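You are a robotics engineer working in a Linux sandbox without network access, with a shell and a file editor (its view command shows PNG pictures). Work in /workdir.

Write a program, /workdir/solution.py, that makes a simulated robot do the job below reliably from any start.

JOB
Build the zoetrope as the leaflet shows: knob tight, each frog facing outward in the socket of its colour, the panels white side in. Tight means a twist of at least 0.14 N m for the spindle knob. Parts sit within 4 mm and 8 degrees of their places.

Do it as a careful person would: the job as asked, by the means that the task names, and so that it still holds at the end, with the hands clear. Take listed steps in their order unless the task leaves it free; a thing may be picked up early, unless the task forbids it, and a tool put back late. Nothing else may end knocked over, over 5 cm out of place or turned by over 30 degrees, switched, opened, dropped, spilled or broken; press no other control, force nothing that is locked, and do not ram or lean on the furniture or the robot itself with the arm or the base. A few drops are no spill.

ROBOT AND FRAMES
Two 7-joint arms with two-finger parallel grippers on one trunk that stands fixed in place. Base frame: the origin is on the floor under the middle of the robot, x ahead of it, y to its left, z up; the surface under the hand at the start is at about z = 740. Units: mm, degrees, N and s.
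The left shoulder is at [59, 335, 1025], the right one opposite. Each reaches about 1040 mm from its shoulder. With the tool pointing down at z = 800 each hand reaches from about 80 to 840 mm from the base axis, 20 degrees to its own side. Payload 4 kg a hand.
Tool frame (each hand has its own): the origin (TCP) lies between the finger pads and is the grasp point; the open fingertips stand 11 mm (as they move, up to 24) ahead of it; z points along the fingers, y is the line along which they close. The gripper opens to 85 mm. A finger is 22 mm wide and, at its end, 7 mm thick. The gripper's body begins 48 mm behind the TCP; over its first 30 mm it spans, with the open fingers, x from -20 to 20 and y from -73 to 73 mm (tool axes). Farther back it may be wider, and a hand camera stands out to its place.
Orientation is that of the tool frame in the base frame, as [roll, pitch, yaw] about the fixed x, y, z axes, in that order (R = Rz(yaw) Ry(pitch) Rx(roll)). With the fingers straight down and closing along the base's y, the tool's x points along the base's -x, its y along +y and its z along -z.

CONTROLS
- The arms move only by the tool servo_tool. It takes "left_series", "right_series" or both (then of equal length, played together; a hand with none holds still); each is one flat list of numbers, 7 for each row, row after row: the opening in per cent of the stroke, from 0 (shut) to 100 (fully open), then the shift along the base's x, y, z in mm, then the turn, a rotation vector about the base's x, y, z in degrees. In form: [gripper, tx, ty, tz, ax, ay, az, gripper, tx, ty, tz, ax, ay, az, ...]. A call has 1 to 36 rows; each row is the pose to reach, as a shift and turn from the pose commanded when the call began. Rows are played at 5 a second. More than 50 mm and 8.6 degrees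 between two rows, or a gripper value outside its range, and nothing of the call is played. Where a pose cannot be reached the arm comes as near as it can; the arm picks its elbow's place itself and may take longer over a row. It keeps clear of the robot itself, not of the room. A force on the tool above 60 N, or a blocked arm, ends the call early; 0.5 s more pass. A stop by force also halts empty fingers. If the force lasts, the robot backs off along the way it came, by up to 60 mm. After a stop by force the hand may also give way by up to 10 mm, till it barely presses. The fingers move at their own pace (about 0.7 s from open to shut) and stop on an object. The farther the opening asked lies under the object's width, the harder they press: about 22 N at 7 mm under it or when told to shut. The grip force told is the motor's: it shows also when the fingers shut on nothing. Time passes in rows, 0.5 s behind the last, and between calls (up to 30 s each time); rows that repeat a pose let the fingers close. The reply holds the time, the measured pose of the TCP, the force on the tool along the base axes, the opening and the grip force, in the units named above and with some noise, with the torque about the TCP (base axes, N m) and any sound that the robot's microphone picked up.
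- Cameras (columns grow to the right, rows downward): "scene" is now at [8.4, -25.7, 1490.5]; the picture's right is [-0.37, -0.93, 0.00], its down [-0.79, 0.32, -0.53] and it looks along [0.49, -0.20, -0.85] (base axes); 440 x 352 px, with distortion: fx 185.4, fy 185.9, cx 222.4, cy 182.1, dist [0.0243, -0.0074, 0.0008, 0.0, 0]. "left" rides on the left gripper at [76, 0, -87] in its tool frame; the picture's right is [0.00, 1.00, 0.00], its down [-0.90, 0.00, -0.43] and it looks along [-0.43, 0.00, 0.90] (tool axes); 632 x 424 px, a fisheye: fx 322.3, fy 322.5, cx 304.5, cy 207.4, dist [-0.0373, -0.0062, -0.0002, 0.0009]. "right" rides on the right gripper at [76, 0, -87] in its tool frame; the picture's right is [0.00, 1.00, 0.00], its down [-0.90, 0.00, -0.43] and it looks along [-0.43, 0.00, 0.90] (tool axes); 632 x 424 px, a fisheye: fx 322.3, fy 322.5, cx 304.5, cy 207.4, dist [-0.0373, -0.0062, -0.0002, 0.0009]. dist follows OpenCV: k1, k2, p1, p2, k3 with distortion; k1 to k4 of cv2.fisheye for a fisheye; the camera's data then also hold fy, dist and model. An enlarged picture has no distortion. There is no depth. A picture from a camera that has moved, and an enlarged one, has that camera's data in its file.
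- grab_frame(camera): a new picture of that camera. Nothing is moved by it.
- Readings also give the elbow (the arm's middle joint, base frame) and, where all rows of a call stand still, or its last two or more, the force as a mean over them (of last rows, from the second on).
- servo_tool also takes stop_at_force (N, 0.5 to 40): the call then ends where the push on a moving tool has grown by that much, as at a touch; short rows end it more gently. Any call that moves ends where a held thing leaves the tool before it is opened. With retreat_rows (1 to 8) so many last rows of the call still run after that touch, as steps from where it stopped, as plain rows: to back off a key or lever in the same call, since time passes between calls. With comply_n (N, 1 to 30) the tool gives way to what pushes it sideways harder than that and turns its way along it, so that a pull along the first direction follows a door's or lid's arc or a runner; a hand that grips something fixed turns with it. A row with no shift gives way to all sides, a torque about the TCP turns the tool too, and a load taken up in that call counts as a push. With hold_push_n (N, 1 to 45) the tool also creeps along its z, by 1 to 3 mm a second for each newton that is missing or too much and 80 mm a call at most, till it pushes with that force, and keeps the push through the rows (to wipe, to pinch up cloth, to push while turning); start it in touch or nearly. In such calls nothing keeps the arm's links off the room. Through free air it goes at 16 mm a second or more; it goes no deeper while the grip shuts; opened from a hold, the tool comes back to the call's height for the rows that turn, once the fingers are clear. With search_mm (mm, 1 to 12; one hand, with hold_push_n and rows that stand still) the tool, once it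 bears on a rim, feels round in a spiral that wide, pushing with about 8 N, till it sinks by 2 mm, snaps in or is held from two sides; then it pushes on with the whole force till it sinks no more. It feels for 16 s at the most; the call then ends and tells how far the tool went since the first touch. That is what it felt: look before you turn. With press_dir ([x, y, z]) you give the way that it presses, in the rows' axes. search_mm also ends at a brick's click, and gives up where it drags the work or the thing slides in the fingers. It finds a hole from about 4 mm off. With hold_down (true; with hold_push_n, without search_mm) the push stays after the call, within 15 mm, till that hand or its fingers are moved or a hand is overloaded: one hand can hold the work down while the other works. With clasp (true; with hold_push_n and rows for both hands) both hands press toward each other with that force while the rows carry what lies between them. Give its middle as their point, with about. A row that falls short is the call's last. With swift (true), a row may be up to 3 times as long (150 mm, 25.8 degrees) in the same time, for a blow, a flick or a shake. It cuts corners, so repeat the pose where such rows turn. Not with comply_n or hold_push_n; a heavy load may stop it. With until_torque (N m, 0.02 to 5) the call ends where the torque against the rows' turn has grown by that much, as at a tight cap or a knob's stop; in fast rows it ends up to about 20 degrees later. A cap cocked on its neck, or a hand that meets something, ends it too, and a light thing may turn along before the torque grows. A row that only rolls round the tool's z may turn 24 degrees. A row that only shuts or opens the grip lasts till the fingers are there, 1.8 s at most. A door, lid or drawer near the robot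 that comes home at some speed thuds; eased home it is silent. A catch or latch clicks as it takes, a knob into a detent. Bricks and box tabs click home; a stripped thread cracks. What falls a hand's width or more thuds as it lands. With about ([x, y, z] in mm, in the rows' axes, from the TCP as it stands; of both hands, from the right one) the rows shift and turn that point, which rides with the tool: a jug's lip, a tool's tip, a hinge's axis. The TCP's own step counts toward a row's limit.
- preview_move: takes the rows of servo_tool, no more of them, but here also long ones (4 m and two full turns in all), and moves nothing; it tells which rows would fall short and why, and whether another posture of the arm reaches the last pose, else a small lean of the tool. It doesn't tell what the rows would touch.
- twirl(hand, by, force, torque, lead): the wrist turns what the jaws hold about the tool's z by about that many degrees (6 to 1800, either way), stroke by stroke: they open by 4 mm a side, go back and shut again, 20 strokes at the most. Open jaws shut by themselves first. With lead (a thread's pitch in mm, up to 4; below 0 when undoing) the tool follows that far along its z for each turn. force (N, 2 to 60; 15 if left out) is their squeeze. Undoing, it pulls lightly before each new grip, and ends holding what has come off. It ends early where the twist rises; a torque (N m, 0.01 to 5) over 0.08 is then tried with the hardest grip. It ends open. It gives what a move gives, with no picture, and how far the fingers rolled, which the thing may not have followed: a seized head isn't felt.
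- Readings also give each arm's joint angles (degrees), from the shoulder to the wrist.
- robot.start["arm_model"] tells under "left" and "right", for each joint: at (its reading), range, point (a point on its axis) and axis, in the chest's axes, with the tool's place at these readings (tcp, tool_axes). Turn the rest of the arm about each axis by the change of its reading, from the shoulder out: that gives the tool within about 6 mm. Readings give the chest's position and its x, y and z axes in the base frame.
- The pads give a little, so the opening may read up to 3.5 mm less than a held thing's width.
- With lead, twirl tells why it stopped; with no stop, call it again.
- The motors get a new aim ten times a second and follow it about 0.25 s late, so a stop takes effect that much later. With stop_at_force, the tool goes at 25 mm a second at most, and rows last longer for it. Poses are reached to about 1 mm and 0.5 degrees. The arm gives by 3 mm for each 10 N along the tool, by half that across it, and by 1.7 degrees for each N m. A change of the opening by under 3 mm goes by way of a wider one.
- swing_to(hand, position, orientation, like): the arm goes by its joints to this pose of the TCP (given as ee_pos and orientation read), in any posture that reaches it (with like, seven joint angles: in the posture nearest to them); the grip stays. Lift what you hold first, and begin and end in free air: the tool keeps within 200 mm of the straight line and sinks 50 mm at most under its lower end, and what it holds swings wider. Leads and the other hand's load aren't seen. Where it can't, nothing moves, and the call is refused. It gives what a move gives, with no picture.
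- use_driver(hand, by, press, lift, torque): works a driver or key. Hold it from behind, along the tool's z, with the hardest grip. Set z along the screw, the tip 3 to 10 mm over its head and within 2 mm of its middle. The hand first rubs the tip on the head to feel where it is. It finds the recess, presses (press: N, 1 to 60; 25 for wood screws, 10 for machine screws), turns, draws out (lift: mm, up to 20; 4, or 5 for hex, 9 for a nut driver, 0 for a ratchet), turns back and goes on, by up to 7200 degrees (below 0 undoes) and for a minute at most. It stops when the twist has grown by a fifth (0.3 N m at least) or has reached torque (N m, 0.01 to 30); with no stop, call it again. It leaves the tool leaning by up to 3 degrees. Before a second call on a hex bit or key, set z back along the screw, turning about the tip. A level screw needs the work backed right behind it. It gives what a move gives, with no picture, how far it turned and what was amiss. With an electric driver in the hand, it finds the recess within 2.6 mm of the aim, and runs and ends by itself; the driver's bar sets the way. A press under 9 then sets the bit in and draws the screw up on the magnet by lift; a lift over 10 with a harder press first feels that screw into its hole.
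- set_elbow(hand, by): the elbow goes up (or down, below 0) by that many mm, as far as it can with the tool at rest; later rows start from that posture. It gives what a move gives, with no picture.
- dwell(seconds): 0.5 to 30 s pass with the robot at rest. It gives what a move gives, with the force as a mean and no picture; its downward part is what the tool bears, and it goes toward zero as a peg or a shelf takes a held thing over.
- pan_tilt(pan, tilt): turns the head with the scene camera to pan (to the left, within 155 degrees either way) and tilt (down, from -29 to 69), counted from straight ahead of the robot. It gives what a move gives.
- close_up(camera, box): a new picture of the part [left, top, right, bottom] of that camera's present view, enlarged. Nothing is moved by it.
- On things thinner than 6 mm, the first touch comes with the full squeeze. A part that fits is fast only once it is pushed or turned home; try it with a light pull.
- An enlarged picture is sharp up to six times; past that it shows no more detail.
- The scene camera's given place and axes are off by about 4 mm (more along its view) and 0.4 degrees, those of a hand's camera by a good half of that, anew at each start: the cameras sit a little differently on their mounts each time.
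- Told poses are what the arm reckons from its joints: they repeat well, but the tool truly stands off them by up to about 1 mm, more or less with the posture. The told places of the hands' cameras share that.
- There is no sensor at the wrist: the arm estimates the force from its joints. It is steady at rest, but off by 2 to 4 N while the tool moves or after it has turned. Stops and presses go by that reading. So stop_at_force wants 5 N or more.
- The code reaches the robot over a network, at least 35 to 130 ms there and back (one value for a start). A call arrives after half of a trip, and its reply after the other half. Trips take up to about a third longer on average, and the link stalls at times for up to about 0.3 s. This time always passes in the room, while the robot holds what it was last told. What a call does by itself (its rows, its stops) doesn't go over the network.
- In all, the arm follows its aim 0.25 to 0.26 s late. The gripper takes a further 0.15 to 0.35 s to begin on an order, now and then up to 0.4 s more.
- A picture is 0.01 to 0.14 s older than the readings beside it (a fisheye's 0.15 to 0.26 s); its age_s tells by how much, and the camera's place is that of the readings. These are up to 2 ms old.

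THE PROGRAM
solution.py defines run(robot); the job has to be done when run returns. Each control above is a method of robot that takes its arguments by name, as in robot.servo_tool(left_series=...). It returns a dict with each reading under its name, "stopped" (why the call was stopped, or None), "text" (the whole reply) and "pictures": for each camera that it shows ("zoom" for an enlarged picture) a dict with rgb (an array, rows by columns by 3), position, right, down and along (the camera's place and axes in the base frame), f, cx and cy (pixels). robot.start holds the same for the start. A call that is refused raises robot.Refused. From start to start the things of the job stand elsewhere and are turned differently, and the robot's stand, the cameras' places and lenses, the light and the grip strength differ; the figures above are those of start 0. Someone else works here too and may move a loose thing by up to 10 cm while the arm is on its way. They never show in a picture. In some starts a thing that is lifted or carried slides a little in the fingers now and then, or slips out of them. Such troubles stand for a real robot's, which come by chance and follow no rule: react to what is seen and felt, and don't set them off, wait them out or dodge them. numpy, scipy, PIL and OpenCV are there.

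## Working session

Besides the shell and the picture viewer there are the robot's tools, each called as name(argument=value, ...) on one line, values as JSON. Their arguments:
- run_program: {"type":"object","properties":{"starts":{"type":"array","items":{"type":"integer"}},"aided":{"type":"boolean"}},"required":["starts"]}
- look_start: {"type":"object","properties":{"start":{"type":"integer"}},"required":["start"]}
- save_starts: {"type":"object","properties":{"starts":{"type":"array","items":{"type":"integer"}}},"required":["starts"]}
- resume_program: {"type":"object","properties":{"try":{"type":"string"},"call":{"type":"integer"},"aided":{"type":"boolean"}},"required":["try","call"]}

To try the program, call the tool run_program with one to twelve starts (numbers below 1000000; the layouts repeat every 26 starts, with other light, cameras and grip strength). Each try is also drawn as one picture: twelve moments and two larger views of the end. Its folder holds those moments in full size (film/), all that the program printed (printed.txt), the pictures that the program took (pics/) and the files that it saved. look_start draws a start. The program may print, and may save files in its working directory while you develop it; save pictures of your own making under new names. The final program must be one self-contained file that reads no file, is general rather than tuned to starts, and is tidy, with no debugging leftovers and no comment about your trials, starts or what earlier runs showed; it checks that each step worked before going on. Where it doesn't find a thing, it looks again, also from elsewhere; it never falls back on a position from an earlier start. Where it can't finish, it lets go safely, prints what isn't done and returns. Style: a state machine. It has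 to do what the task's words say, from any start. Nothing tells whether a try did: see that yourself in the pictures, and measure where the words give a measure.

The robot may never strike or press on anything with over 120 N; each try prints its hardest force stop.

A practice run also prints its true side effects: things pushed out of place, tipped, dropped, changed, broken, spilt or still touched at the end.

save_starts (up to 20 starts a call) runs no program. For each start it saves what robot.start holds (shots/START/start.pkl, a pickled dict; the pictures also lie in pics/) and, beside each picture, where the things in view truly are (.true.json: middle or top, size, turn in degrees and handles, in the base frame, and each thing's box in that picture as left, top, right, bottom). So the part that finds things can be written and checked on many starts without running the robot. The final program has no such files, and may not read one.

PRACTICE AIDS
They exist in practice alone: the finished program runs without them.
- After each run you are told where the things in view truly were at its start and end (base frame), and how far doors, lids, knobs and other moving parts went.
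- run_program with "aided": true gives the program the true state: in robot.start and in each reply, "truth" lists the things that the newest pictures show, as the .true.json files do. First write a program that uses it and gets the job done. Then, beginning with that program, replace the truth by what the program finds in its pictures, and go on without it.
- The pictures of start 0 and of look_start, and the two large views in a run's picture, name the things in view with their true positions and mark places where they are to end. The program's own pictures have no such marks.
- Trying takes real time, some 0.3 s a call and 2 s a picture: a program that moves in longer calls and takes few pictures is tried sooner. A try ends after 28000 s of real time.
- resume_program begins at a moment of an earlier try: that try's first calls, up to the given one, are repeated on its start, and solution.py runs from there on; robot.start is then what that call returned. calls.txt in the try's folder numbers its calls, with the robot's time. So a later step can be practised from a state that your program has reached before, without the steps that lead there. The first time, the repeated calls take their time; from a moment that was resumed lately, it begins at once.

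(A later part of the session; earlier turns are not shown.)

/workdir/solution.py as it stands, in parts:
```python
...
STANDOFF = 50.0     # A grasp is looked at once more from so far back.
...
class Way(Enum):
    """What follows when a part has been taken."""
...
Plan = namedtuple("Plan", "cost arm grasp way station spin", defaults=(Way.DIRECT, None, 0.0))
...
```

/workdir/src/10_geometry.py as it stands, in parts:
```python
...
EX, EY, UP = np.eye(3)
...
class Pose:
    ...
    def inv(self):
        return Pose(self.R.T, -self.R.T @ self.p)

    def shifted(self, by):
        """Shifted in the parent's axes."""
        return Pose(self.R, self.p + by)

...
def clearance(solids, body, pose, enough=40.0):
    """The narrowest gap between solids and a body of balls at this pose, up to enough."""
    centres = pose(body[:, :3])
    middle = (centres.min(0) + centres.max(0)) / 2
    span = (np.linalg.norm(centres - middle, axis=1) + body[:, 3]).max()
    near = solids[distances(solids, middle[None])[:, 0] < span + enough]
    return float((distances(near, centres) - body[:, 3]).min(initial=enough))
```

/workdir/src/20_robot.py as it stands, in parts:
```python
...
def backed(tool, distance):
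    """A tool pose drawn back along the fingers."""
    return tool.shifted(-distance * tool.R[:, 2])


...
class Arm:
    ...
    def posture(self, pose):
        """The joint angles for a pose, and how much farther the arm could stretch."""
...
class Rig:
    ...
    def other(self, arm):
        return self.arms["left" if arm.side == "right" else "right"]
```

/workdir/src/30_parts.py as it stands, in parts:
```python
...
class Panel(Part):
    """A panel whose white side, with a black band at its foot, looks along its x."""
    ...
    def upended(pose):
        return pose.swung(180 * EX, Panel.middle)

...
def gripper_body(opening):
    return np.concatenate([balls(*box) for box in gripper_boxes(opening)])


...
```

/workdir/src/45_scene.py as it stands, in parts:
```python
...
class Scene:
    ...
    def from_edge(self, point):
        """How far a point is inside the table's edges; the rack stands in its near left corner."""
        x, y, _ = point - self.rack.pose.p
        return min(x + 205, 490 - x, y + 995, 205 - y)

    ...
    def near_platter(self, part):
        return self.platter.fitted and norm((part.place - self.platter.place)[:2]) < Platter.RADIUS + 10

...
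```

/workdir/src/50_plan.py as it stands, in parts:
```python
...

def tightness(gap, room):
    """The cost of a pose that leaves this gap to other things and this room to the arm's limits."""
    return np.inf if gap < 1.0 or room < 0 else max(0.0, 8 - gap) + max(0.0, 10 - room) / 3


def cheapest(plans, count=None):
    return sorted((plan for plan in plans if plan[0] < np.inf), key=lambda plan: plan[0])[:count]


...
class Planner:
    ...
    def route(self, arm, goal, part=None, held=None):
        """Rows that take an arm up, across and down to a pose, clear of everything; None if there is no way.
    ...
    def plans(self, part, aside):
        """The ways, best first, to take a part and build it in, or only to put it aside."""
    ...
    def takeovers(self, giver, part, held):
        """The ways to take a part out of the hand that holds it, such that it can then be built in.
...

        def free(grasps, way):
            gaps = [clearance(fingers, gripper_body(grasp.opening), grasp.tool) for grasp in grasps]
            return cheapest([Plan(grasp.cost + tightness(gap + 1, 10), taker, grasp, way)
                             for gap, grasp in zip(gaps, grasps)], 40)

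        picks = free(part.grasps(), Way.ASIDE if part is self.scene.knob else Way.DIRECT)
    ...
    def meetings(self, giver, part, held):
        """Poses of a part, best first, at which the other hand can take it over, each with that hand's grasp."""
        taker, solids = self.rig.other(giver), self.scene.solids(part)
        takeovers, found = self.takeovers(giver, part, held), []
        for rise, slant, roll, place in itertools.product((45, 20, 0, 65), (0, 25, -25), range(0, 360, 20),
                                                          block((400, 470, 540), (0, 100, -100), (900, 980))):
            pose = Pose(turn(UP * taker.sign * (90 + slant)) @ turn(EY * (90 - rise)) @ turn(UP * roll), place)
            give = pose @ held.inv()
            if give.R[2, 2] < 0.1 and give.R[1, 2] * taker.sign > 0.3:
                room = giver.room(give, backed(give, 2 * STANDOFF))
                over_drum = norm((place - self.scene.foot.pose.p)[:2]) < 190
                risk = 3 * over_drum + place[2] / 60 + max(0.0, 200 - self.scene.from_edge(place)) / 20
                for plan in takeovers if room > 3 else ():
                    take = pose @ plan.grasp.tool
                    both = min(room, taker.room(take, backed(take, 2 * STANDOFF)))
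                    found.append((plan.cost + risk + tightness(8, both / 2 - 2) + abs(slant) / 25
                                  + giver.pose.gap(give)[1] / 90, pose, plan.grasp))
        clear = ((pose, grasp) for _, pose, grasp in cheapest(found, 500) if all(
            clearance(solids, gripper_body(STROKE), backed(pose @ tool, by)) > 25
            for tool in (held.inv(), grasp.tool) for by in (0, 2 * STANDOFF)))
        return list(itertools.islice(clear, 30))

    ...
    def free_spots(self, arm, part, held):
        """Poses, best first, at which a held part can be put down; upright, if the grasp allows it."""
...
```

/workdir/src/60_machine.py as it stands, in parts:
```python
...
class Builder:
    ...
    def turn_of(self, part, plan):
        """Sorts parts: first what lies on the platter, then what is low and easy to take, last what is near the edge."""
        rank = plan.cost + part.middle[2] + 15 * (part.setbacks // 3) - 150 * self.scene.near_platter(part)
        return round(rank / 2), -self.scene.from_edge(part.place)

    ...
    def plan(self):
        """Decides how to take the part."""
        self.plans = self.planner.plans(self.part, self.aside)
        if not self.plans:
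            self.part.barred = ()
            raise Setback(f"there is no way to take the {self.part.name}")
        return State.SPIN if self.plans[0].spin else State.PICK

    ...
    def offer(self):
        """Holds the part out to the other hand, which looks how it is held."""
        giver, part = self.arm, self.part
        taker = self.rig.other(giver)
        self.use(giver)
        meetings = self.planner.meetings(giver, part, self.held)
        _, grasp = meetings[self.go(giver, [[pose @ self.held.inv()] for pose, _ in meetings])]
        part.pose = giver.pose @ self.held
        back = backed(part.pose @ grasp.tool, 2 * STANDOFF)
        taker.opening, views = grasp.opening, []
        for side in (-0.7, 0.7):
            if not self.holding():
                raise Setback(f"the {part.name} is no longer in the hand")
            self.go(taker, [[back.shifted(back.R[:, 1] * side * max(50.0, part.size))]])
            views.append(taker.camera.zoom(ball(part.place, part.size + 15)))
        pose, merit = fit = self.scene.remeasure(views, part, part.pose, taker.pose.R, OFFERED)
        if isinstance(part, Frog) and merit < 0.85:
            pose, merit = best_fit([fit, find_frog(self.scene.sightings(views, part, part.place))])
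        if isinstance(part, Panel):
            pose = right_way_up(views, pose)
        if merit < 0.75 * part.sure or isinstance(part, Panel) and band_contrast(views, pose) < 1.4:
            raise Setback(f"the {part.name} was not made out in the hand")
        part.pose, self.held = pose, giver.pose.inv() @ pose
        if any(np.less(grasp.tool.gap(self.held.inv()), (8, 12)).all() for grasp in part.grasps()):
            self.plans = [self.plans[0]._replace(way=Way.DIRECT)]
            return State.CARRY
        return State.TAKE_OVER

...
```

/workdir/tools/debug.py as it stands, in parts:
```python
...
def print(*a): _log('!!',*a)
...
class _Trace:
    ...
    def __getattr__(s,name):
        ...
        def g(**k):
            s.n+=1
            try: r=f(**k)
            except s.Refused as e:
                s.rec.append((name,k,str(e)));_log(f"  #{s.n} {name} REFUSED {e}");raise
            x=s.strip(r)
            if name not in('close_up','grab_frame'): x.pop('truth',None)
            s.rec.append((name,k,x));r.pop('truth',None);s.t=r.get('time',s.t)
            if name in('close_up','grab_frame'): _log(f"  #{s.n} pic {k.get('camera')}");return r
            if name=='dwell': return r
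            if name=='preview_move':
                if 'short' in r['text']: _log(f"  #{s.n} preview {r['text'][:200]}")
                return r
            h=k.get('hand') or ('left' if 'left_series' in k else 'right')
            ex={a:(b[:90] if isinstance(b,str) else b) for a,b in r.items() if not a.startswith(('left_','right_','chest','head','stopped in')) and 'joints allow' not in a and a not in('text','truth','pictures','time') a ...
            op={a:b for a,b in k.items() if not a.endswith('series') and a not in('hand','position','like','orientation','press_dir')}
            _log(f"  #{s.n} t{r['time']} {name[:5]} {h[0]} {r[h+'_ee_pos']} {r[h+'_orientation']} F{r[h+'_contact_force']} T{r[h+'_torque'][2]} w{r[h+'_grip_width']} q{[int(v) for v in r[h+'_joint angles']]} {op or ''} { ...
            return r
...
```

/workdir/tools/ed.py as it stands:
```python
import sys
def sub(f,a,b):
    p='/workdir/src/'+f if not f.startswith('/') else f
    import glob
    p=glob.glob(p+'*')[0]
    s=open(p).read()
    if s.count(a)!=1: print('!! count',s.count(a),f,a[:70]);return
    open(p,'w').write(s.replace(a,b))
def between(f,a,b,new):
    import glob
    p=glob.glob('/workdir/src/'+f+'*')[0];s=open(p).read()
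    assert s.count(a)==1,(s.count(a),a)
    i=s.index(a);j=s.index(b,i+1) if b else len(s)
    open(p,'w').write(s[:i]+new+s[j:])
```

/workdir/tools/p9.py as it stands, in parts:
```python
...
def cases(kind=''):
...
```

```bash
cd /workdir/tools && cat > /tmp/e.py <<'E'
from ed import *
between('60','''    def turn_of''','''    def search''','''    def turn_of(self, part, plan):
        """Sorts parts: first those that others would wall in, then those that are low, easy and far from the edge."""
        urgency = 150 * self.scene.near_platter(part) + 60 * (isinstance(part, Panel) and not part.stands)
        rank = plan.cost + part.middle[2] + 15 * (part.setbacks // 3) - urgency
        return round(rank / 2), -self.scene.from_edge(part.place)

''')
E
PYTHONPATH=$PYTHONPATH:. python3 /tmp/e.py
cat > p12.py <<'E'
"""meetings for simulated drops"""
from p9 import *
n=0
for i,b,p,where in cases(*sys.argv[1:2]):
    if i%int(sys.argv[2]) or where=='floor': continue
    pl=b.planner.plans(p,False)
    if not pl or pl[0].way is Way.DIRECT: continue
    a=pl[0].arm;tool=(p.pose@pl[0].grasp.tool).shifted(UP*20);r=b.rig.reading
    def put(a,t): r[a.side+'_ee_pos']=t.p;r[a.side+'_orientation']=Rotation.from_matrix(t.R).as_euler('xyz',degrees=True);r[a.side+'_joint angles']=a.posture(t)[0]
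    o=b.rig.other(a);out=[]
    for held in [pl[0].grasp.tool.inv()]+([p.upended(pl[0].grasp.tool.inv())] if isinstance(p,Panel) else []):
        put(a,tool);put(o,o.park);r[a.side+'_grip_width']=pl[0].grasp.width;t=time.time()
        if pl[0].way is Way.ASIDE: out.append('spots %d %.1fs'%(len(b.planner.free_spots(a,p,held)),time.time()-t));continue
        M=b.planner.meetings(a,p,held);t=time.time()-t;T=b.planner.takeovers(a,p,held)
        k=next((k for k,(pose,g) in enumerate(M) if b.planner.route(a,pose@held.inv(),p,held)),None);s=''
        if k is not None:
            pose,g=M[k];put(a,pose@held.inv());old,p.pose=p.pose,pose;back=backed(pose@g.tool,100);r[o.side+'_grip_width']=o.opening=g.opening;s=str(pose.p.astype(int))
            for q in [back.shifted(back.R[:,1]*side*max(50,p.size)) for side in(-.7,.7)]+[backed(pose@g.tool,50)]:
                rows=b.planner.route(o,q);s+=' %s'%(rows and len(rows));put(o,q)
            p.pose=old
        out.append('%s M%d k%s %.0fs %s'%(T and T[0].way.name[:3],len(M),k,t,s))
    print(i,p.name[:6],'t%.0f w%d'%(p.pose.tilt,pl[0].grasp.width),a.side[0],' | '.join(out))
E
(python3 p12.py o 12 > /tmp/o1 2>&1 &  python3 p12.py panel 11 > /tmp/o2 2>&1; wait); cat /tmp/o1 /tmp/o2
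```

```text
0 knob t144 w15 l ASI M30 k0 3s [540   0 980] 16 2 2
12 yellow t122 w8 l DIR M30 k0 2s [ 540 -100  900] 16 2 2
24 teal f t16 w8 r DIR M30 k0 1s [540   0 900] 15 2 2
60 pink f t99 w8 r DIR M30 k0 2s [540 100 900] 20 2 2
72 purple t90 w8 l DIR M30 k0 1s [540   0 900] 15 2 2
84 teal f t101 w8 l DIR M30 k0 2s [540 100 900] 18 2 2
132 orange t94 w8 r DIR M30 k0 1s [470   0 900] 14 2 2
192 pink f t90 w8 l DIR M30 k0 2s [540 100 900] 17 2 2
204 yellow t94 w8 l DIR M30 k0 2s [540 100 900] 18 2 2
252 orange t94 w8 l DIR M30 k0 2s [400   0 900] 16 2 2
312 red fr t92 w8 r DIR M30 k0 2s [470   0 900] 14 2 2
324 orange t100 w31 r spots 6 0.5s
372 pink f t90 w8 l DIR M30 k0 2s [540 100 900] 18 2 2
384 yellow t113 w8 l DIR M30 k0 2s [540 100 900] 24 2 2
432 pink f t90 w8 l DIR M30 k0 2s [470 100 900] 24 2 2
444 orange t94 w8 r DIR M30 k0 2s [540 100 900] 24 2 2
456 purple t90 w8 r DIR M30 k0 2s [470 100 900] 15 2 2
504 pink f t95 w8 r DIR M30 k0 2s [540   0 900] 16 2 2
516 yellow t90 w8 l DIR M30 k0 1s [470   0 900] 15 2 2
528 teal f t76 w32 l spots 5 0.5s
33 panel  t90 w76 l DIR M30 k0 2s [540   0 900] 14 3 2 | DIR M30 k0 2s [540   0 900] 14 3 2
44 panel  t81 w76 l DIR M30 k0 2s [540 100 900] 16 3 2 | DIR M30 k0 2s [540 100 900] 16 3 2
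55 panel  t85 w76 l DIR M30 k0 0s [540   0 900] None None None | DIR M30 k0 2s [540 100 900] 16 3 2
99 panel  t90 w4 l DIR M30 k0 1s [540 100 900] 17 3 2 | DIR M30 k0 1s [540 100 900] 17 3 2
110 panel  t20 w76 r DIR M30 k0 0s [540 100 900] 20 3 2 | DIR M30 k0 1s [540 100 900] 26 3 2
121 panel  t45 w76 r HAN M0 kNone 1s  | DIR M30 k0 1s [540   0 900] 24 3 2
165 panel  t88 w76 r DIR M30 k0 1s [470   0 900] 25 3 2 | DIR M30 k0 1s [470   0 900] 25 3 2
176 panel  t36 w76 r HAN M0 kNone 0s  | DIR M30 k0 0s [540   0 980] 24 3 2
220 panel  t9 w76 r HAN M0 kNone 1s  | DIR M30 k0 1s [540 100 900] 12 3 2
231 panel  t85 w76 l DIR M30 k0 1s [540 100 900] 17 3 2 | DIR M30 k0 1s [540 100 900] 17 3 2
242 panel  t76 w76 l DIR M30 k0 0s [540 100 900] None None 2 | DIR M30 k0 2s [540 100 900] 17 3 2
286 panel  t69 w4 l DIR M30 k4 1s [ 540 -100  900] 24 3 2 | DIR M30 k0 1s [470   0 900] 13 3 2
297 panel  t56 w76 r DIR M30 k0 1s [ 470 -100  900] 33 3 2 | DIR M30 k0 1s [540   0 900] 26 3 2
341 panel  t83 w76 r DIR M30 k0 1s [470   0 900] 14 3 2 | DIR M30 k0 1s [470 100 900] 11 3 2
363 panel  t81 w76 r DIR M30 k0 1s [470   0 900] 25 3 2 | DIR M30 k0 1s [470   0 900] 25 3 2
396 panel  t90 w76 l DIR M30 k0 1s [540 100 900] 16 3 2 | DIR M30 k0 1s [540 100 900] 16 3 2
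407 panel  t18 w76 r HAN M0 kNone 1s  | DIR M30 k0 2s [540 100 900] 14 3 2
418 panel  t23 w76 l HAN M0 kNone 0s  | DIR M30 k0 1s [540 100 900] 17 3 2
473 panel  t71 w76 r DIR M30 k0 1s [470 100 900] 11 3 2 | DIR M30 k0 1s [470 100 900] 10 3 2
484 panel  t90 w76 l DIR M30 k0 2s [470 100 900] 15 3 2 | DIR M30 k0 1s [470 100 900] 15 3 2
550 panel  t79 w76 r DIR M30 k0 1s [470   0 900] 13 None None | DIR M30 k0 1s [470   0 900] 12 3 2
561 panel  t90 w76 r DIR M30 k0 1s [470   0 900] 25 3 2 | DIR M30 k0 1s [470   0 900] 25 3 2
```

```bash
cd /workdir/tools && cat > /tmp/e.py <<'E'
from ed import *
sub('50','''        def free(grasps, way):
            gaps = [clearance(fingers, gripper_body(grasp.opening), grasp.tool) for grasp in grasps]
            return cheapest([Plan(grasp.cost + tightness(gap + 1, 10), taker, grasp, way)
                             for gap, grasp in zip(gaps, grasps)], 40)
''','''        def gap(grasp):
            body, before = gripper_body(grasp.opening), lookouts(part, grasp.tool) + [backed(grasp.tool, STANDOFF)]
            return min(clearance(fingers, body, grasp.tool) + 1, *(clearance(fingers, body, at) - 15 for at in before))

        def free(grasps, way):
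            return cheapest([Plan(grasp.cost + tightness(gap(grasp), 10), taker, grasp, way) for grasp in grasps], 40)
''')
sub('50','''def tightness(gap, room):''','''def lookouts(part, tool):
    """The two tool poses from which a part in the other hand is looked at before it is taken at this pose."""
    back = backed(tool, 2 * STANDOFF)
    return [back.shifted(back.R[:, 1] * side * max(50.0, part.size)) for side in (-0.7, 0.7)]


def tightness(gap, room):''')
sub('50','''            give = pose @ held.inv()
''','''            pose = Panel.upended(pose) if takeovers[0].way is Way.HANDED else pose
            give = pose @ held.inv()
''')
sub('50','''        takeovers, found = self.takeovers(giver, part, held), []
''','''        takeovers, found = self.takeovers(giver, part, held), []
        if not takeovers:
            return []
''')
sub('60','''        back = backed(part.pose @ grasp.tool, 2 * STANDOFF)
        taker.opening, views = grasp.opening, []
        for side in (-0.7, 0.7):
''','''        taker.opening, views = grasp.opening, []
        for lookout in lookouts(part, part.pose @ grasp.tool):
''')
sub('60','''[[back.shifted(back.R[:, 1] * side * max(50.0, part.size))]])''','[[lookout]])')
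E
PYTHONPATH=$PYTHONPATH:. python3 /tmp/e.py
(python3 p12.py o 12 > /tmp/o1 2>&1 &  python3 p12.py panel 11 > /tmp/o2 2>&1; wait); cat /tmp/o1 /tmp/o2 | grep 'None\|HAN\|M0\|Error'
```

```text
55 panel  t85 w76 l HAN M30 k0 2s [540   6 934] 16 3 2 | DIR M30 k0 2s [540 100 900] 16 3 2
121 panel  t45 w76 r HAN M30 k0 3s [540  93 934] 22 3 2 | DIR M30 k0 1s [540   0 900] 24 3 2
176 panel  t36 w76 r HAN M30 k0 1s [470 200 900] 19 6 4 | DIR M30 k0 0s [540   0 980] 24 3 2
220 panel  t9 w76 r HAN M30 k0 1s [540 193 934] 12 3 2 | DIR M30 k0 1s [540 100 900] 12 3 2
242 panel  t76 w76 l HAN M30 k0 2s [540  29 970] 17 3 2 | DIR M30 k0 2s [540 100 900] 17 3 2
407 panel  t18 w76 r HAN M30 k0 2s [540 193 934] 25 3 2 | DIR M30 k0 1s [540 100 900] 14 3 2
418 panel  t23 w76 l HAN M30 k0 2s [540  29 970] 17 3 2 | DIR M30 k0 2s [540 100 900] 17 3 2
550 panel  t79 w76 r HAN M30 k0 1s [470  93 934] 12 3 2 | DIR M30 k0 1s [470   0 900] 12 3 2
```

```bash
cd /workdir && cp -r src backup/src_024 && ls backup runs | head -50 && cat tools/drop.py && cat tools/exp.sh tools/final.sh && wc -l src/*
```

```text
backup:
src_016
src_019
src_020
src_021
src_023
src_024

runs:
002_start1
004_start1
005_start1
006_start8
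007_start8
008_start0
008_start1
008_start5
008_start9
009_start8
010_start8
011_start8
012_start8
013_start8
014_start27
014_start30
014_start31
014_start36
014_start38
014_start40
014_start41
014_start42
014_start44
014_start46
014_start49
014_start50
015_start16
016_start34
016_start8
017_start8
018_start8
019_start0
019_start1
019_start16
019_start20
019_start3
019_start5
020_start0
020_start1
020_start15
020_start16
_TMAX=2600
_follow0=Arm.follow;_step0=_Builder.step;_D={}
def _step(b,state):
    if not _D:
        rng=np.random.default_rng(int(abs(b.rig.robot.start['left_ee_pos'][0]*10+b.rig.robot.start['right_ee_pos'][1]*1000)))
        _D.update(rng=rng,b=b,todo=_WHAT(rng))
        _log('drops',_D['todo'])
    _D['state']=state
    return _step0(b,state)
_Builder.step=_step
def _follow(a,rows,again=True):
    b=_D.get('b')
    if b and _D['state'] is State.CARRY and b.load(a) and b.part.name in _D['todo'] and len(rows)>9:
        _D['todo'].remove(b.part.name);k=int(_D['rng'].integers(1,len(rows)));o=a.opening
        _follow0(a,rows[:k]);a.opening=a.width+6;a.play((rows[k:]+rows[-1:]*4)[:3]);a.grip(o)
        _log('!! test drop',b.part.name,_pp(a.pose));raise Setback('dropped')
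    return _follow0(a,rows,again)
Arm.follow=_follow
def _WHAT(rng): return [['platter','knob','none'][rng.integers(3)]]+[COLOURS[i]+' frog' for i in rng.permutation(8)[:2]]+['panel %d'%(i+1) for i in rng.permutation(8)[:3]]
#!/bin/bash
# builds solution.py from src + tracing + the experiment on stdin
cd /workdir; (for f in src/*.py; do cat $f; echo; echo; done; cat tools/debug.py; cat) > solution.py; python3 -m py_compile solution.py
#!/bin/bash
cd /workdir; python3 - <<'P'
import glob
open('solution.py','w').write('\n\n\n'.join(open(f).read().strip('\n') for f in sorted(glob.glob('src/*.py')))+'\n')
P
python3 -m py_compile solution.py; wc -l solution.py
    18 src/00_head.py
   459 src/10_geometry.py
    60 src/15_colour.py
   245 src/20_robot.py
   360 src/30_parts.py
   390 src/40_vision.py
   263 src/45_scene.py
   302 src/50_plan.py
   570 src/60_machine.py
  2667 total
```

```bash
cd /workdir && cat src/60_machine.py
```

```text
# --------------------------------------------------------------------------
# The state machine
# --------------------------------------------------------------------------

TIGHT = 0.14        # N m that the knob must take.
PATIENCE = 12       # Setbacks after which a part is given up.
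SLACK = 4.0         # A part that bears on something within so much of its seat's bottom is taken to be in.
MISREADINGS = (ValueError, IndexError, ArithmeticError, cv2.error)


class State(Enum):
    PREPARE = auto()
    SURVEY = auto()
    CHOOSE = auto()
    SEARCH = auto()
    LOCATE = auto()
    PLAN = auto()
    SPIN = auto()
    PICK = auto()
    SET_ASIDE = auto()
    OFFER = auto()
    TAKE_OVER = auto()
    CARRY = auto()
    INSERT = auto()
    TIGHTEN = auto()
    RELEASE = auto()
    INSPECT = auto()
    RECOVER = auto()
    FINISH = auto()
    DONE = auto()


AFTER_PICK = {Way.DIRECT: State.CARRY, Way.HANDED: State.OFFER, Way.ASIDE: State.SET_ASIDE}


class Builder:
    """Each state is the method of its name; it returns the next state, or raises a Setback."""

    def __init__(self, robot):
        self.rig, self.scene = Rig(robot), Scene()
        self.planner = Planner(self.rig, self.scene)
        self.arms = list(self.rig.arms.values())
        self.arm = self.rig.arms["right"]
        self.part = None            # The part that is worked on,
        self.aside = False          # whether it is only to be moved out of the way,
        self.plans = []             # the ways to do so, the chosen one first,
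        self.held = None            # and its pose in the tool frame while self.arm holds it.
        self.surveyed, self.inspected = False, True
        self.setbacks = 0

    def run(self):
        state = State.PREPARE
        while state is not State.DONE:
            state = self.step(state)
        missing = [part.name for part in self.scene.parts if not part.fitted]
        print(f"Not done: {', '.join(missing)}." if missing else "The zoetrope is built.")

    def step(self, state):
        try:
            return getattr(self, state.name.lower())()
        except (Setback, self.rig.robot.Refused) + MISREADINGS as trouble:
            print(f"{state.name.lower()}: {trouble}")
            return {State.RECOVER: State.CHOOSE, State.FINISH: State.DONE}.get(state, State.RECOVER)

    # Moves and looks that several states share.

    def load(self, arm):
        """The part that an arm holds and its pose in the tool frame, if any."""
        return (self.part, self.held) if self.held and arm is self.arm else ()

    def go(self, arm, courses, again=True):
        """Takes an arm to the start of the first course of poses that it can follow; returns that course's number."""
        for number, course in enumerate(courses):
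            rows = self.planner.route(arm, course[0], *self.load(arm))
            if rows and arm.can_follow(rows, course[1:]):
                arm.follow(rows)
                return number
        if arm.parked or not courses or not again:
            raise NoWay(f"the {arm.side} arm finds no way")
        self.park(arm)
        return self.go(arm, courses, again=False)

    def park(self, arm):
        if not arm.parked:
            arm.follow(self.planner.route(arm, arm.park, *self.load(arm)) or arm.way_home())
        if arm.drift > 45:
            arm.swing(arm.park)

    def use(self, arm):
        """Makes room for an arm."""
        self.park(self.rig.other(arm))
        if arm.drift > 90:
            self.park(arm)

    def overview(self):
        """The table from the head camera, drawn as if seen from above at a pixel per mm."""
        for arm in self.arms:
            self.park(arm)
        tiles = [self.rig.head.zoom(block((x - 185, x + 185), (y - 185, y + 185), [TABLE]))
                 for x in (320, 680) for y in (-670, -320, 30, 380)]
        x, y, z = tiles[0].pose.p
        return redrawn(tiles, -EY, -UP, z - TABLE, (620 - y, 950 - x), (1470, 820))

    def look_twice(self, arm, thing, point, distance, radii):
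        """Two pictures of a point from a hand camera, showing so much around it."""
        self.use(arm)
        pairs = self.planner.viewpoints(arm, thing, point, distance)
        second = pairs[self.go(arm, pairs)][1]
        views = [arm.camera.zoom(ball(point, radii[0]))]
        arm.move(second)
        return views + [arm.camera.zoom(ball(point, radii[1]))]

    def nearest_arm(self, point):
        return min(self.arms, key=lambda arm: abs(norm((point - arm.shoulder)[:2]) - 430) + 80 * arm.parked)

    def look_at_platter(self, arm):
        platter = self.scene.platter
        view = arm.camera.zoom(platter.pose(platter.clouds[0]))
        load = self.part.clouds if self.load(arm) else []
        self.scene.measure_platter([view], [(arm.pose @ self.held)(cloud) for cloud in load])

    def look_at_part(self, arm, expected, how):
        """Measures the part near an expected pose; tells whether it is there."""
        part = self.part
        view = arm.camera.zoom(ball(expected(part.middle), part.size + 8))
        axes = fingers_down(arm.pose.yaw) if arm.pose.tilt > STEEP else arm.pose.R
        pose, merit = self.scene.remeasure([view], part, expected, axes, how)
        part.pose = pose if merit > 0.75 * part.sure else expected
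        return merit > 0.75 * part.sure

    def look_at_load(self):
        """Measures how the part sits in the hand; tells whether it was made out."""
        arm, part = self.arm, self.part
        if not self.holding():
            raise Setback(f"the {part.name} is no longer in the hand")
        seen = self.look_at_part(arm, arm.pose @ self.held, IN_HAND)
        self.held = arm.pose.inv() @ part.pose
        return seen

    def holding(self):
        return self.held is not None and self.arm.width > self.arm.opening + 1.5

    def take(self, arm, grasp, how):
        """From the standoff: looks at the part once more, closes in and grips. Returns its pose in the tool frame."""
        part, place = self.part, self.part.place
        if not self.look_at_part(arm, part.pose, how) or norm(part.place - place) > 6:
            raise Setback(f"the {part.name} is not where it was")
        tool = part.pose @ grasp.tool
        part.fumbles += (grasp,)
        arm.move(backed(tool, 0.7 * STANDOFF), 8)
        if arm.feel(backed(tool, 5), 8, 4.0):
            raise Setback(f"the fingers met something on the way to the {part.name}")
        if arm.feel(backed(tool, -grasp.probe), 8):
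            arm.move(backed(arm.pose, max(1.5, tip_ahead(grasp.width) - tip_ahead(grasp.opening) - 0.7)))
        arm.grip(max(0.0, grasp.width - grasp.leeway - 3.5))
        if abs(arm.width - grasp.width) > grasp.leeway:
            raise Setback(f"the fingers shut to {arm.width:.0f} mm, which is not the {part.name}")
        part.fumbles, off = (), arm.pose.inv() @ tool
        return Pose(turn(turn_vector(off.R) * EY), off.p * (1, 0, 1)) @ grasp.tool.inv()

    def let_go(self, arm, distance=STANDOFF):
        if arm.opening < arm.width - 1:
            arm.grip(arm.width + PLAY)
        arm.move(backed(arm.pose, distance), 10)

    def over_seat(self, height):
        """The tool pose that holds the part so high above the point where it enters its seat."""
        seat = self.planner.seat_for(self.arm, self.part, self.plans[0].station, self.held.inv())
        return seat.shifted(UP * (self.part.travel + height)) @ self.held.inv()

    # The states.

    def prepare(self):
        """Parks the arms, and corrects each hand camera by how it sees its own fingers."""
        for arm in self.arms:
            if arm.width < STROKE - 1:
                arm.grip(STROKE)
            fits = [mount_error(arm.camera.frame(), arm.pose, arm.width)]
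            if not arm.parked:
                arm.follow(arm.way_home())
            self.park(arm)
            fits.append(mount_error(arm.camera.frame(), arm.pose, arm.width))
            good = [np.r_[fit.pose.p, turn_vector(fit.pose.R)] for fit in fits if fit.merit > 0.8]
            if not good:
                arm.move(Pose(arm.pose.R, (420, 250 * arm.sign, 1090)))
                raise Setback(f"the {arm.side} camera does not show the fingers clearly")
            arm.camera.error = Pose().nudged(np.mean(good, 0))
            arm.camera.balance(arm.camera.frame(), arm.pose(pad_points(arm.width)))
        self.rig.call("pan_tilt", pan=-12, tilt=57)
        self.rig.head.frame()
        return State.SURVEY

    def survey(self):
        """Finds everything with the head camera, then measures the foot and the rack from close by."""
        scene, head = self.scene, self.rig.head
        front = head.zoom(ball((700, -130, 900), 370))
        scene.spot_fixture(front, scene.leaflet, (480, 900), (-450, 200), np.arange(-20, 21, 2.5))
        head.balance(front, scene.leaflet.pose(Leaflet.CLOUD), Leaflet.PAPER)
        top = self.overview()
        scene.spot_fixture(top, scene.foot, (230, 750), (-450, 200), [0])
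        scene.spot_fixture(top, scene.rack, (300, 700), (40, 480), np.arange(-10, 11, 2))
        scene.fill_rack()
        rough = scene.foot.pose
        self.measure_foot(self.rig.arms["right"])
        shift = (scene.foot.pose.p - rough.p) * (1, 1, 0)
        head.error = head.error.shifted(shift @ head.lens.told.R)
        for seen in (top, scene.leaflet, scene.rack):
            seen.pose = seen.pose.shifted(shift)
        scene.platter.pose, _ = scene.spot(top, scene.platter)
        if not scene.platter.pose:
            raise Setback("the platter was not found")
        scene.spot_board(top)
        scene.refresh(top)
        views = self.look_twice(self.rig.arms["left"], scene.rack, scene.rack.pose((30, 0, 110)), 230, (190, 190))
        scene.rack.pose, _ = fit_pose(views, scene.rack.edges, scene.rack.pose, (8, 5, 3, 1.5), LEVEL)
        scene.fill_rack()
        for view in views:
            scene.refresh(view)
        self.surveyed = True
        return State.CHOOSE

    def measure_foot(self, arm):
        foot = self.scene.foot
        views = self.look_twice(arm, foot, foot.pose(UP * Foot.COLLAR), 250, (150, 100))
        x, y, _ = foot.pose.p
        rough, _ = find_fixture(views[0], foot, (x - 120, x + 120), (y - 120, y + 120), [0])
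        pose, merit = fit_pose(views, foot.edges, rough, (3, 1.5, 0.8), (0, 0, 0.3, 30, 30, 30))
        if merit < 0.35:
            raise Setback("the foot was not found")
        foot.pose = pose

    def choose(self):
        """Picks the next part, in the leaflet's order."""
        scene, planner = self.scene, self.planner
        if not self.surveyed or self.setbacks > 8 * PATIENCE:
            return State.PREPARE if self.setbacks < 3 else State.FINISH
        if self.held:
            return State.RECOVER
        waiting = []
        for stage in scene.stages:
            waiting = [part for part in stage if not part.fitted and part.setbacks < PATIENCE]
            if waiting or (len(stage) == 1 and not stage[0].fitted):
                break
        self.part = None
        if not self.inspected and waiting in ([], scene.panels):
            return State.INSPECT
        if not waiting:
            return State.FINISH
        blocking = [part for part in planner.blocking() if part.setbacks < PATIENCE]
        self.aside = bool(blocking)
        seen = [part for part in blocking or waiting if part.pose]
        if not seen:
            self.part = waiting[0]
            return State.SEARCH
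        best = {part: (planner.plans(part, self.aside) or [Plan(90, self.nearest_arm(part.place), None)])[0]
                for part in seen}
        self.part = min(seen, key=lambda part: self.turn_of(part, best[part]))
        self.arm = best[self.part].arm
        return State.LOCATE

    def turn_of(self, part, plan):
        """Sorts parts: first those that others would wall in, then those that are low, easy and far from the edge."""
        urgency = 150 * self.scene.near_platter(part) + 60 * (isinstance(part, Panel) and not part.stands)
        rank = plan.cost + part.middle[2] + 15 * (part.setbacks // 3) - urgency
        return round(rank / 2), -self.scene.from_edge(part.place)

    def search(self):
        """Looks for a lost part with the head camera, then with the hands from all over the table."""
        scene, part = self.scene, self.part
        top = self.overview()
        scene.refresh(top, part)
        fit = scene.spot(top, part)
        stops = [scene.foot.pose(UP * 110), *scene.rack.pose(block((-60, 160), (-230, -20, -600), [110]))]
        for point in stops:
            if fit.merit < 0.7:
                with contextlib.suppress(Setback):
                    views = self.look_twice(self.nearest_arm(point), None, point, 200, (160, 160))
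                    fits = [scene.stray_panel(views, part)] if isinstance(part, Panel) else []
                    fit = best_fit([fit] + fits + [scene.spot(view, part) for view in views])
        if fit.merit < part.sure / 3:
            part.setbacks += 2
            raise Setback(f"the {part.name} is nowhere to be seen")
        part.pose, part.merit = fit
        return State.CHOOSE

    def locate(self):
        """Measures the part from two sides with the hand that is to take it; it may turn out to be home."""
        scene, part = self.scene, self.part
        if part is scene.platter and not self.aside:
            self.measure_foot(self.arm)
        views = self.look_twice(self.arm, part, part.place, 200 + part.size / 2, (part.size / 2 + 115, part.size + 15))
        scene.refresh(views[0], part)
        if scene.near_platter(part):
            self.look_at_platter(self.arm)
            nearest = min(scene.stations(part), key=lambda station: norm(scene.seat(part, station).p - part.place))
            if part is not scene.knob and scene.check_seat(views, part, nearest):
                return State.CHOOSE
        fit = scene.measure(views, part)
        if fit.merit < part.sure or norm(fit.pose(part.middle) - part.place) > 25:
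            part.misses += (part.place,)
            pose, part.merit = best_fit([scene.weighed(part, fit), scene.spot(views[0], part)])
            part.pose = pose if part.merit > part.sure / 2 else None
            raise Setback(f"the {part.name} is not where it was")
        (part.pose, part.merit), part.misses = fit, ()
        if part is scene.platter and scene.is_home(part, None):
            part.fitted = True
            return State.CHOOSE
        return State.PLAN

    def plan(self):
        """Decides how to take the part."""
        self.plans = self.planner.plans(self.part, self.aside)
        if not self.plans:
            self.part.barred = ()
            raise Setback(f"there is no way to take the {self.part.name}")
        return State.SPIN if self.plans[0].spin else State.PICK

    def spin(self):
        """Turns the platter by its hub, so that the seat comes into reach."""
        platter, angle = self.scene.platter, self.plans[0].spin
        free = [self.rig.other(self.arm)] if self.held else [self.arm, self.rig.other(self.arm)]
        arm = next((arm for arm in free if self.planner.hub_turns(arm, angle)), free[0])
        tools, half = self.planner.hub_turns(arm, angle), Pose(turn(-UP * angle / 2))
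        self.use(arm)
        arm.opening = Platter.HUB_GRASP.opening
        tool = tools[self.go(arm, [[backed(tool, 80), tool, tool @ half, tool @ half @ half] for tool in tools])]
        on_hub = platter.pose.inv() @ tool
        self.look_at_platter(arm)
        tool = platter.pose @ on_hub
        arm.move(backed(tool, 60), 10)
        if arm.feel(tool, 8, 4.0):
            raise Setback("the fingers met something on the way to the hub")
        arm.grip(Platter.HUB_GRASP.width - 4)
        arm.follow(arm.leg(tool, tool @ half) + arm.leg(tool @ half, tool @ half @ half))
        self.let_go(arm, 80)
        self.scene.place_platter(platter.pose @ Pose(turn(UP * angle)))
        self.look_at_platter(arm)
        self.part.setbacks += 0.5
        return State.CARRY if self.held else State.PLAN

    def pick(self):
        """Takes the part from where it stands or lies."""
        part, plans = self.part, [plan for plan in self.plans if not plan.spin]
        self.arm = arm = plans[0].arm
        own = one_per_grasp([plan for plan in plans if plan.arm is arm], 8)
        self.use(arm)
        tools = [part.pose @ plan.grasp.tool for plan in own]
        try:
            self.plans = [own[self.go(arm, [[backed(tool, STANDOFF), tool] for tool in tools])]]
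        except NoWay:
            part.barred += (arm,)
            return State.PLAN
        arm.grip(self.plans[0].grasp.opening)
        self.held, part.barred = self.take(arm, self.plans[0].grasp, AT_REST), ()
        if part is self.scene.knob and self.scene.platter.fitted and self.scene.on_spindle(part):
            return State.TIGHTEN
        if arm.feel(arm.pose.shifted(UP * 20), 20, 4.0):
            self.held = None if self.holding() else self.held
            raise Setback(f"the {part.name} does not come free")
        return AFTER_PICK[self.plans[0].way]

    def set_aside(self):
        """Puts the part down where it is not in the way and can be taken anew."""
        arm, part = self.arm, self.part
        self.use(arm)
        part.pose = arm.pose @ self.held
        spots = self.planner.free_spots(arm, part, self.held)
        tools = [spot @ self.held.inv() for spot in spots]
        spot = spots[self.go(arm, [[tool.shifted(UP * 40), tool] for tool in tools])]
        if spot.tilt < 10:
            self.look_at_load()
        tool = spot @ self.held.inv()
        arm.move(tool.shifted(UP * 30), 8)
        arm.feel(tool.shifted(-UP * 6), 6, 1.5)
        part.pose, self.held = arm.pose @ self.held, None
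        part.setbacks += 0.5
        self.let_go(arm)
        return State.CHOOSE

    def offer(self):
        """Holds the part out to the other hand, which looks how it is held."""
        giver, part = self.arm, self.part
        taker = self.rig.other(giver)
        self.use(giver)
        meetings = self.planner.meetings(giver, part, self.held)
        _, grasp = meetings[self.go(giver, [[pose @ self.held.inv()] for pose, _ in meetings])]
        part.pose = giver.pose @ self.held
        taker.opening, views = grasp.opening, []
        for lookout in lookouts(part, part.pose @ grasp.tool):
            if not self.holding():
                raise Setback(f"the {part.name} is no longer in the hand")
            self.go(taker, [[lookout]])
            views.append(taker.camera.zoom(ball(part.place, part.size + 15)))
        pose, merit = fit = self.scene.remeasure(views, part, part.pose, taker.pose.R, OFFERED)
        if isinstance(part, Frog) and merit < 0.85:
            pose, merit = best_fit([fit, find_frog(self.scene.sightings(views, part, part.place))])
        if isinstance(part, Panel):
            pose = right_way_up(views, pose)
        if merit < 0.75 * part.sure or isinstance(part, Panel) and band_contrast(views, pose) < 1.4:
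            raise Setback(f"the {part.name} was not made out in the hand")
        part.pose, self.held = pose, giver.pose.inv() @ pose
        if any(np.less(grasp.tool.gap(self.held.inv()), (8, 12)).all() for grasp in part.grasps()):
            self.plans = [self.plans[0]._replace(way=Way.DIRECT)]
            return State.CARRY
        return State.TAKE_OVER

    def take_over(self):
        """The other hand takes the part that is held out to it."""
        giver, part = self.arm, self.part
        taker = self.rig.other(giver)
        options = [(plan, part.pose @ plan.grasp.tool) for plan in self.planner.takeovers(giver, part, self.held)]
        options = [(plan, tool) for plan, tool in options
                   if taker.room(tool) > 0 and angle_between(tool.R[:, 2], taker.pose.R[:, 2]) < 70]
        plan, _ = options[self.go(taker, [[backed(tool, STANDOFF), tool] for _, tool in options])]
        taker.grip(plan.grasp.opening)
        self.held = self.take(taker, plan.grasp, MEASURED)
        self.arm, self.plans = taker, [plan]
        self.let_go(giver, 2 * STANDOFF)
        return AFTER_PICK[plan.way]

    def carry(self):
        """Brings the part over its seat, and measures both on the way down."""
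        arm, part, scene = self.arm, self.part, self.scene
        self.use(arm)
        if part is scene.platter and scene.foot_has_moved(self.rig.head.zoom(ball(scene.foot.pose.p, 220))):
            raise Setback("the foot is not where it was")
        picks = [Plan(0, arm, self.plans[0].grasp._replace(tool=self.held.inv()))]
        plans = self.planner.ways_in(part, picks, 2.0)
        if not plans:
            raise Setback(f"the {arm.side} arm cannot bring the {part.name} to its seat")
        self.plans = plans
        if plans[0].spin:
            return State.SPIN
        seat = scene.seat(part, plans[0].station)
        beside = part.sidestep * seat.R[:, 0]
        above = self.over_seat(CRUISE - seat.p[2] - part.travel).shifted(beside)
        try:
            self.go(arm, [[above, self.over_seat(-part.travel)]])
        except NoWay:
            self.plans = self.planner.after_spin(part, picks, -0.5) or plans
            if not self.plans[0].spin:
                raise
            return State.SPIN
        for height in (14, 6):
            if scene.platter.fitted:
                self.look_at_platter(arm)
            self.look_at_load()
            if part is scene.knob and self.held.tilt < 174:
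                return State.SET_ASIDE
            arm.move(self.over_seat(height).shifted(beside * (height > 10)), 10)
        return State.INSERT

    def insert(self):
        """Lowers the part into its seat. If it catches, it is lifted and tried a little to each side."""
        arm, part = self.arm, self.part
        shift, slack = np.zeros(3), SLACK + part.travel * (part is self.scene.knob)
        for bearing in (0, 180, 90, 270, 0):
            height = self.lower(shift, slack)
            if height < slack:
                return State.TIGHTEN if part is self.scene.knob else State.RELEASE
            arm.feel(arm.pose.shifted(UP * max(3.0, part.travel + 5 - height)), 20)
            shift, slack = level(arm.pose.yaw + bearing) * (1.0 if height < part.travel - 1 else 2.4), slack + 0.6
        raise Setback(f"the {part.name} ended {height:.0f} mm above its seat")

    def lower(self, shift, slack):
        """Lowers the part, in short steps at first, until it bears on something; returns its height over its seat."""
        arm, part = self.arm, self.part
        seat, bottom = self.scene.seat(part, self.plans[0].station), self.over_seat(-part.travel - 13).shifted(shift)
        for height in (3.5, 1.0):
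            arm.feel(self.over_seat(height).shifted(shift), 7)
        heights = [np.inf]
        while len(heights) < 2 or slack < heights[-1] < heights[-2] - 1:
            if not arm.feel(bottom, 7, max(1.0, part.travel / 25)):
                raise Setback(f"the {part.name} found nothing to bear on")
            heights.append((arm.pose @ self.held).p[2] - seat.p[2])
        if heights[-1] > slack or isinstance(part, Frog):
            if not self.look_at_load():
                raise Setback(f"the {part.name} has turned in the fingers")
        part.pose = arm.pose @ self.held
        return part.pose.p[2] - seat.p[2]

    def tighten(self):
        """Screws the knob down until it stops, and measures the twist that it takes."""
        arm, knob = self.arm, self.part
        self.held = None
        for count in range(8):
            reply = self.rig.call("twirl", hand=arm.side, by=720, lead=Knob.LEAD, torque=1.4 * TIGHT)
            arm.opening, seat = arm.width, self.scene.seat(knob, None)
            if arm.width < Knob.TWIST_GRASP.width + 3:
                arm.grip(Knob.TWIST_GRASP.opening)
            arm.move(Pose(fingers_down(arm.pose.yaw), seat(Knob.TWIST_GRASP.tool.p)))
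            rest = knob.pose.p[2] - seat.p[2] - Knob.LEAD * reply["fingers rolled"] / 360
            if not self.look_at_part(arm, seat.shifted(UP * max(0.0, rest)), SEATED):
                raise Setback("the knob is no longer on the spindle")
            if (reply["stopped"] or count > 2) and self.scene.is_home(knob, None) and self.twist(arm) > 1.2 * TIGHT:
                return State.RELEASE
        raise Setback("the knob does not get tight")

    def twist(self, arm):
        """Turns the knob against its stop with the hardest grip; returns the highest torque that it took."""
        opening, loaded = arm.opening, []
        idle = arm.steady_torque(6)
        arm.grip(0)
        while len(loaded) < 16 and max(loaded, default=idle) - idle < 2 * TIGHT:
            arm.play([arm.pose @ Pose(turn(UP * 3.0))] * 2)
            loaded.append(arm.steady_torque(2))
        arm.grip(opening)
        return max(loaded) - (idle + arm.steady_torque(6)) / 2

    def release(self):
        """Lets go, draws back and looks whether the part stayed home."""
        arm, part, scene = self.arm, self.part, self.scene
        self.held, self.inspected = None, False
        self.let_go(arm, STANDOFF + 30 * (part is scene.platter))
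        if isinstance(part, Panel):
            with contextlib.suppress(Setback):
                arm.move(arm.pose.shifted(50 * part.pose.R[:, 0]), 15)
        if part is not scene.platter:
            self.look_at_platter(arm)
        if not scene.check_seat([arm.camera.zoom(ball(part.place, part.size + 8))], part, self.plans[0].station):
            raise Setback(f"the {part.name} is not seen in its seat")
        scene.place_platter(Pose.upright(scene.platter.pose.p, scene.platter.pose.yaw))
        return State.CHOOSE

    def inspect(self):
        """Looks over all that is built in; a part that is not seen in its seat is taken up again."""
        scene, self.inspected = self.scene, True
        self.arm = self.nearest_arm(scene.platter.place)
        views = self.look_twice(self.arm, scene.platter, scene.platter.pose(UP * 70), 240, (125, 125))
        scene.measure_platter(views, [])
        for part in scene.frogs + scene.panels:
            if part.fitted and not scene.check_seat(views, part, part.station):
                print(f"inspect: the {part.name} is not seen in its seat")
                part.setbacks += 1
        return State.CHOOSE

    def recover(self):
        """Gets the hands clear after a setback. A part that is still held is tried again, then put down."""
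        arm, part = self.arm, self.part
        self.setbacks += 1
        if part:
            part.setbacks += 1
        if self.held and not self.holding():
            part.pose, part.merit, self.held = None, 0.0, None
        for free in self.arms:
            if not free.parked and not self.load(free):
                self.let_go(free, STANDOFF * (free.pose.p[2] < CRUISE + 180))
        if not self.held:
            return State.SEARCH if part and not part.pose and part.setbacks < PATIENCE else State.CHOOSE
        if part.setbacks > PATIENCE + 2:
            return State.FINISH
        arm.move(raised(arm.pose, laden(arm.width, part, self.held), CRUISE), 10)
        if part is self.scene.platter or part.setbacks >= PATIENCE or int(part.setbacks) % 4 == 3:
            return State.SET_ASIDE
        return AFTER_PICK[self.plans[0].way]

    def finish(self):
        """Lowers and lets go of whatever is still held, and takes both hands away."""
        if self.holding():
            while not self.arm.feel(self.arm.pose.shifted(-UP * 60), 7, 4.0) and self.arm.pose.p[2] > TABLE + 30:
                pass
            self.held = None
            self.let_go(self.arm)
        for arm in self.arms:
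            self.park(arm)
        return State.DONE


def run(robot):
    Builder(robot).run()
```

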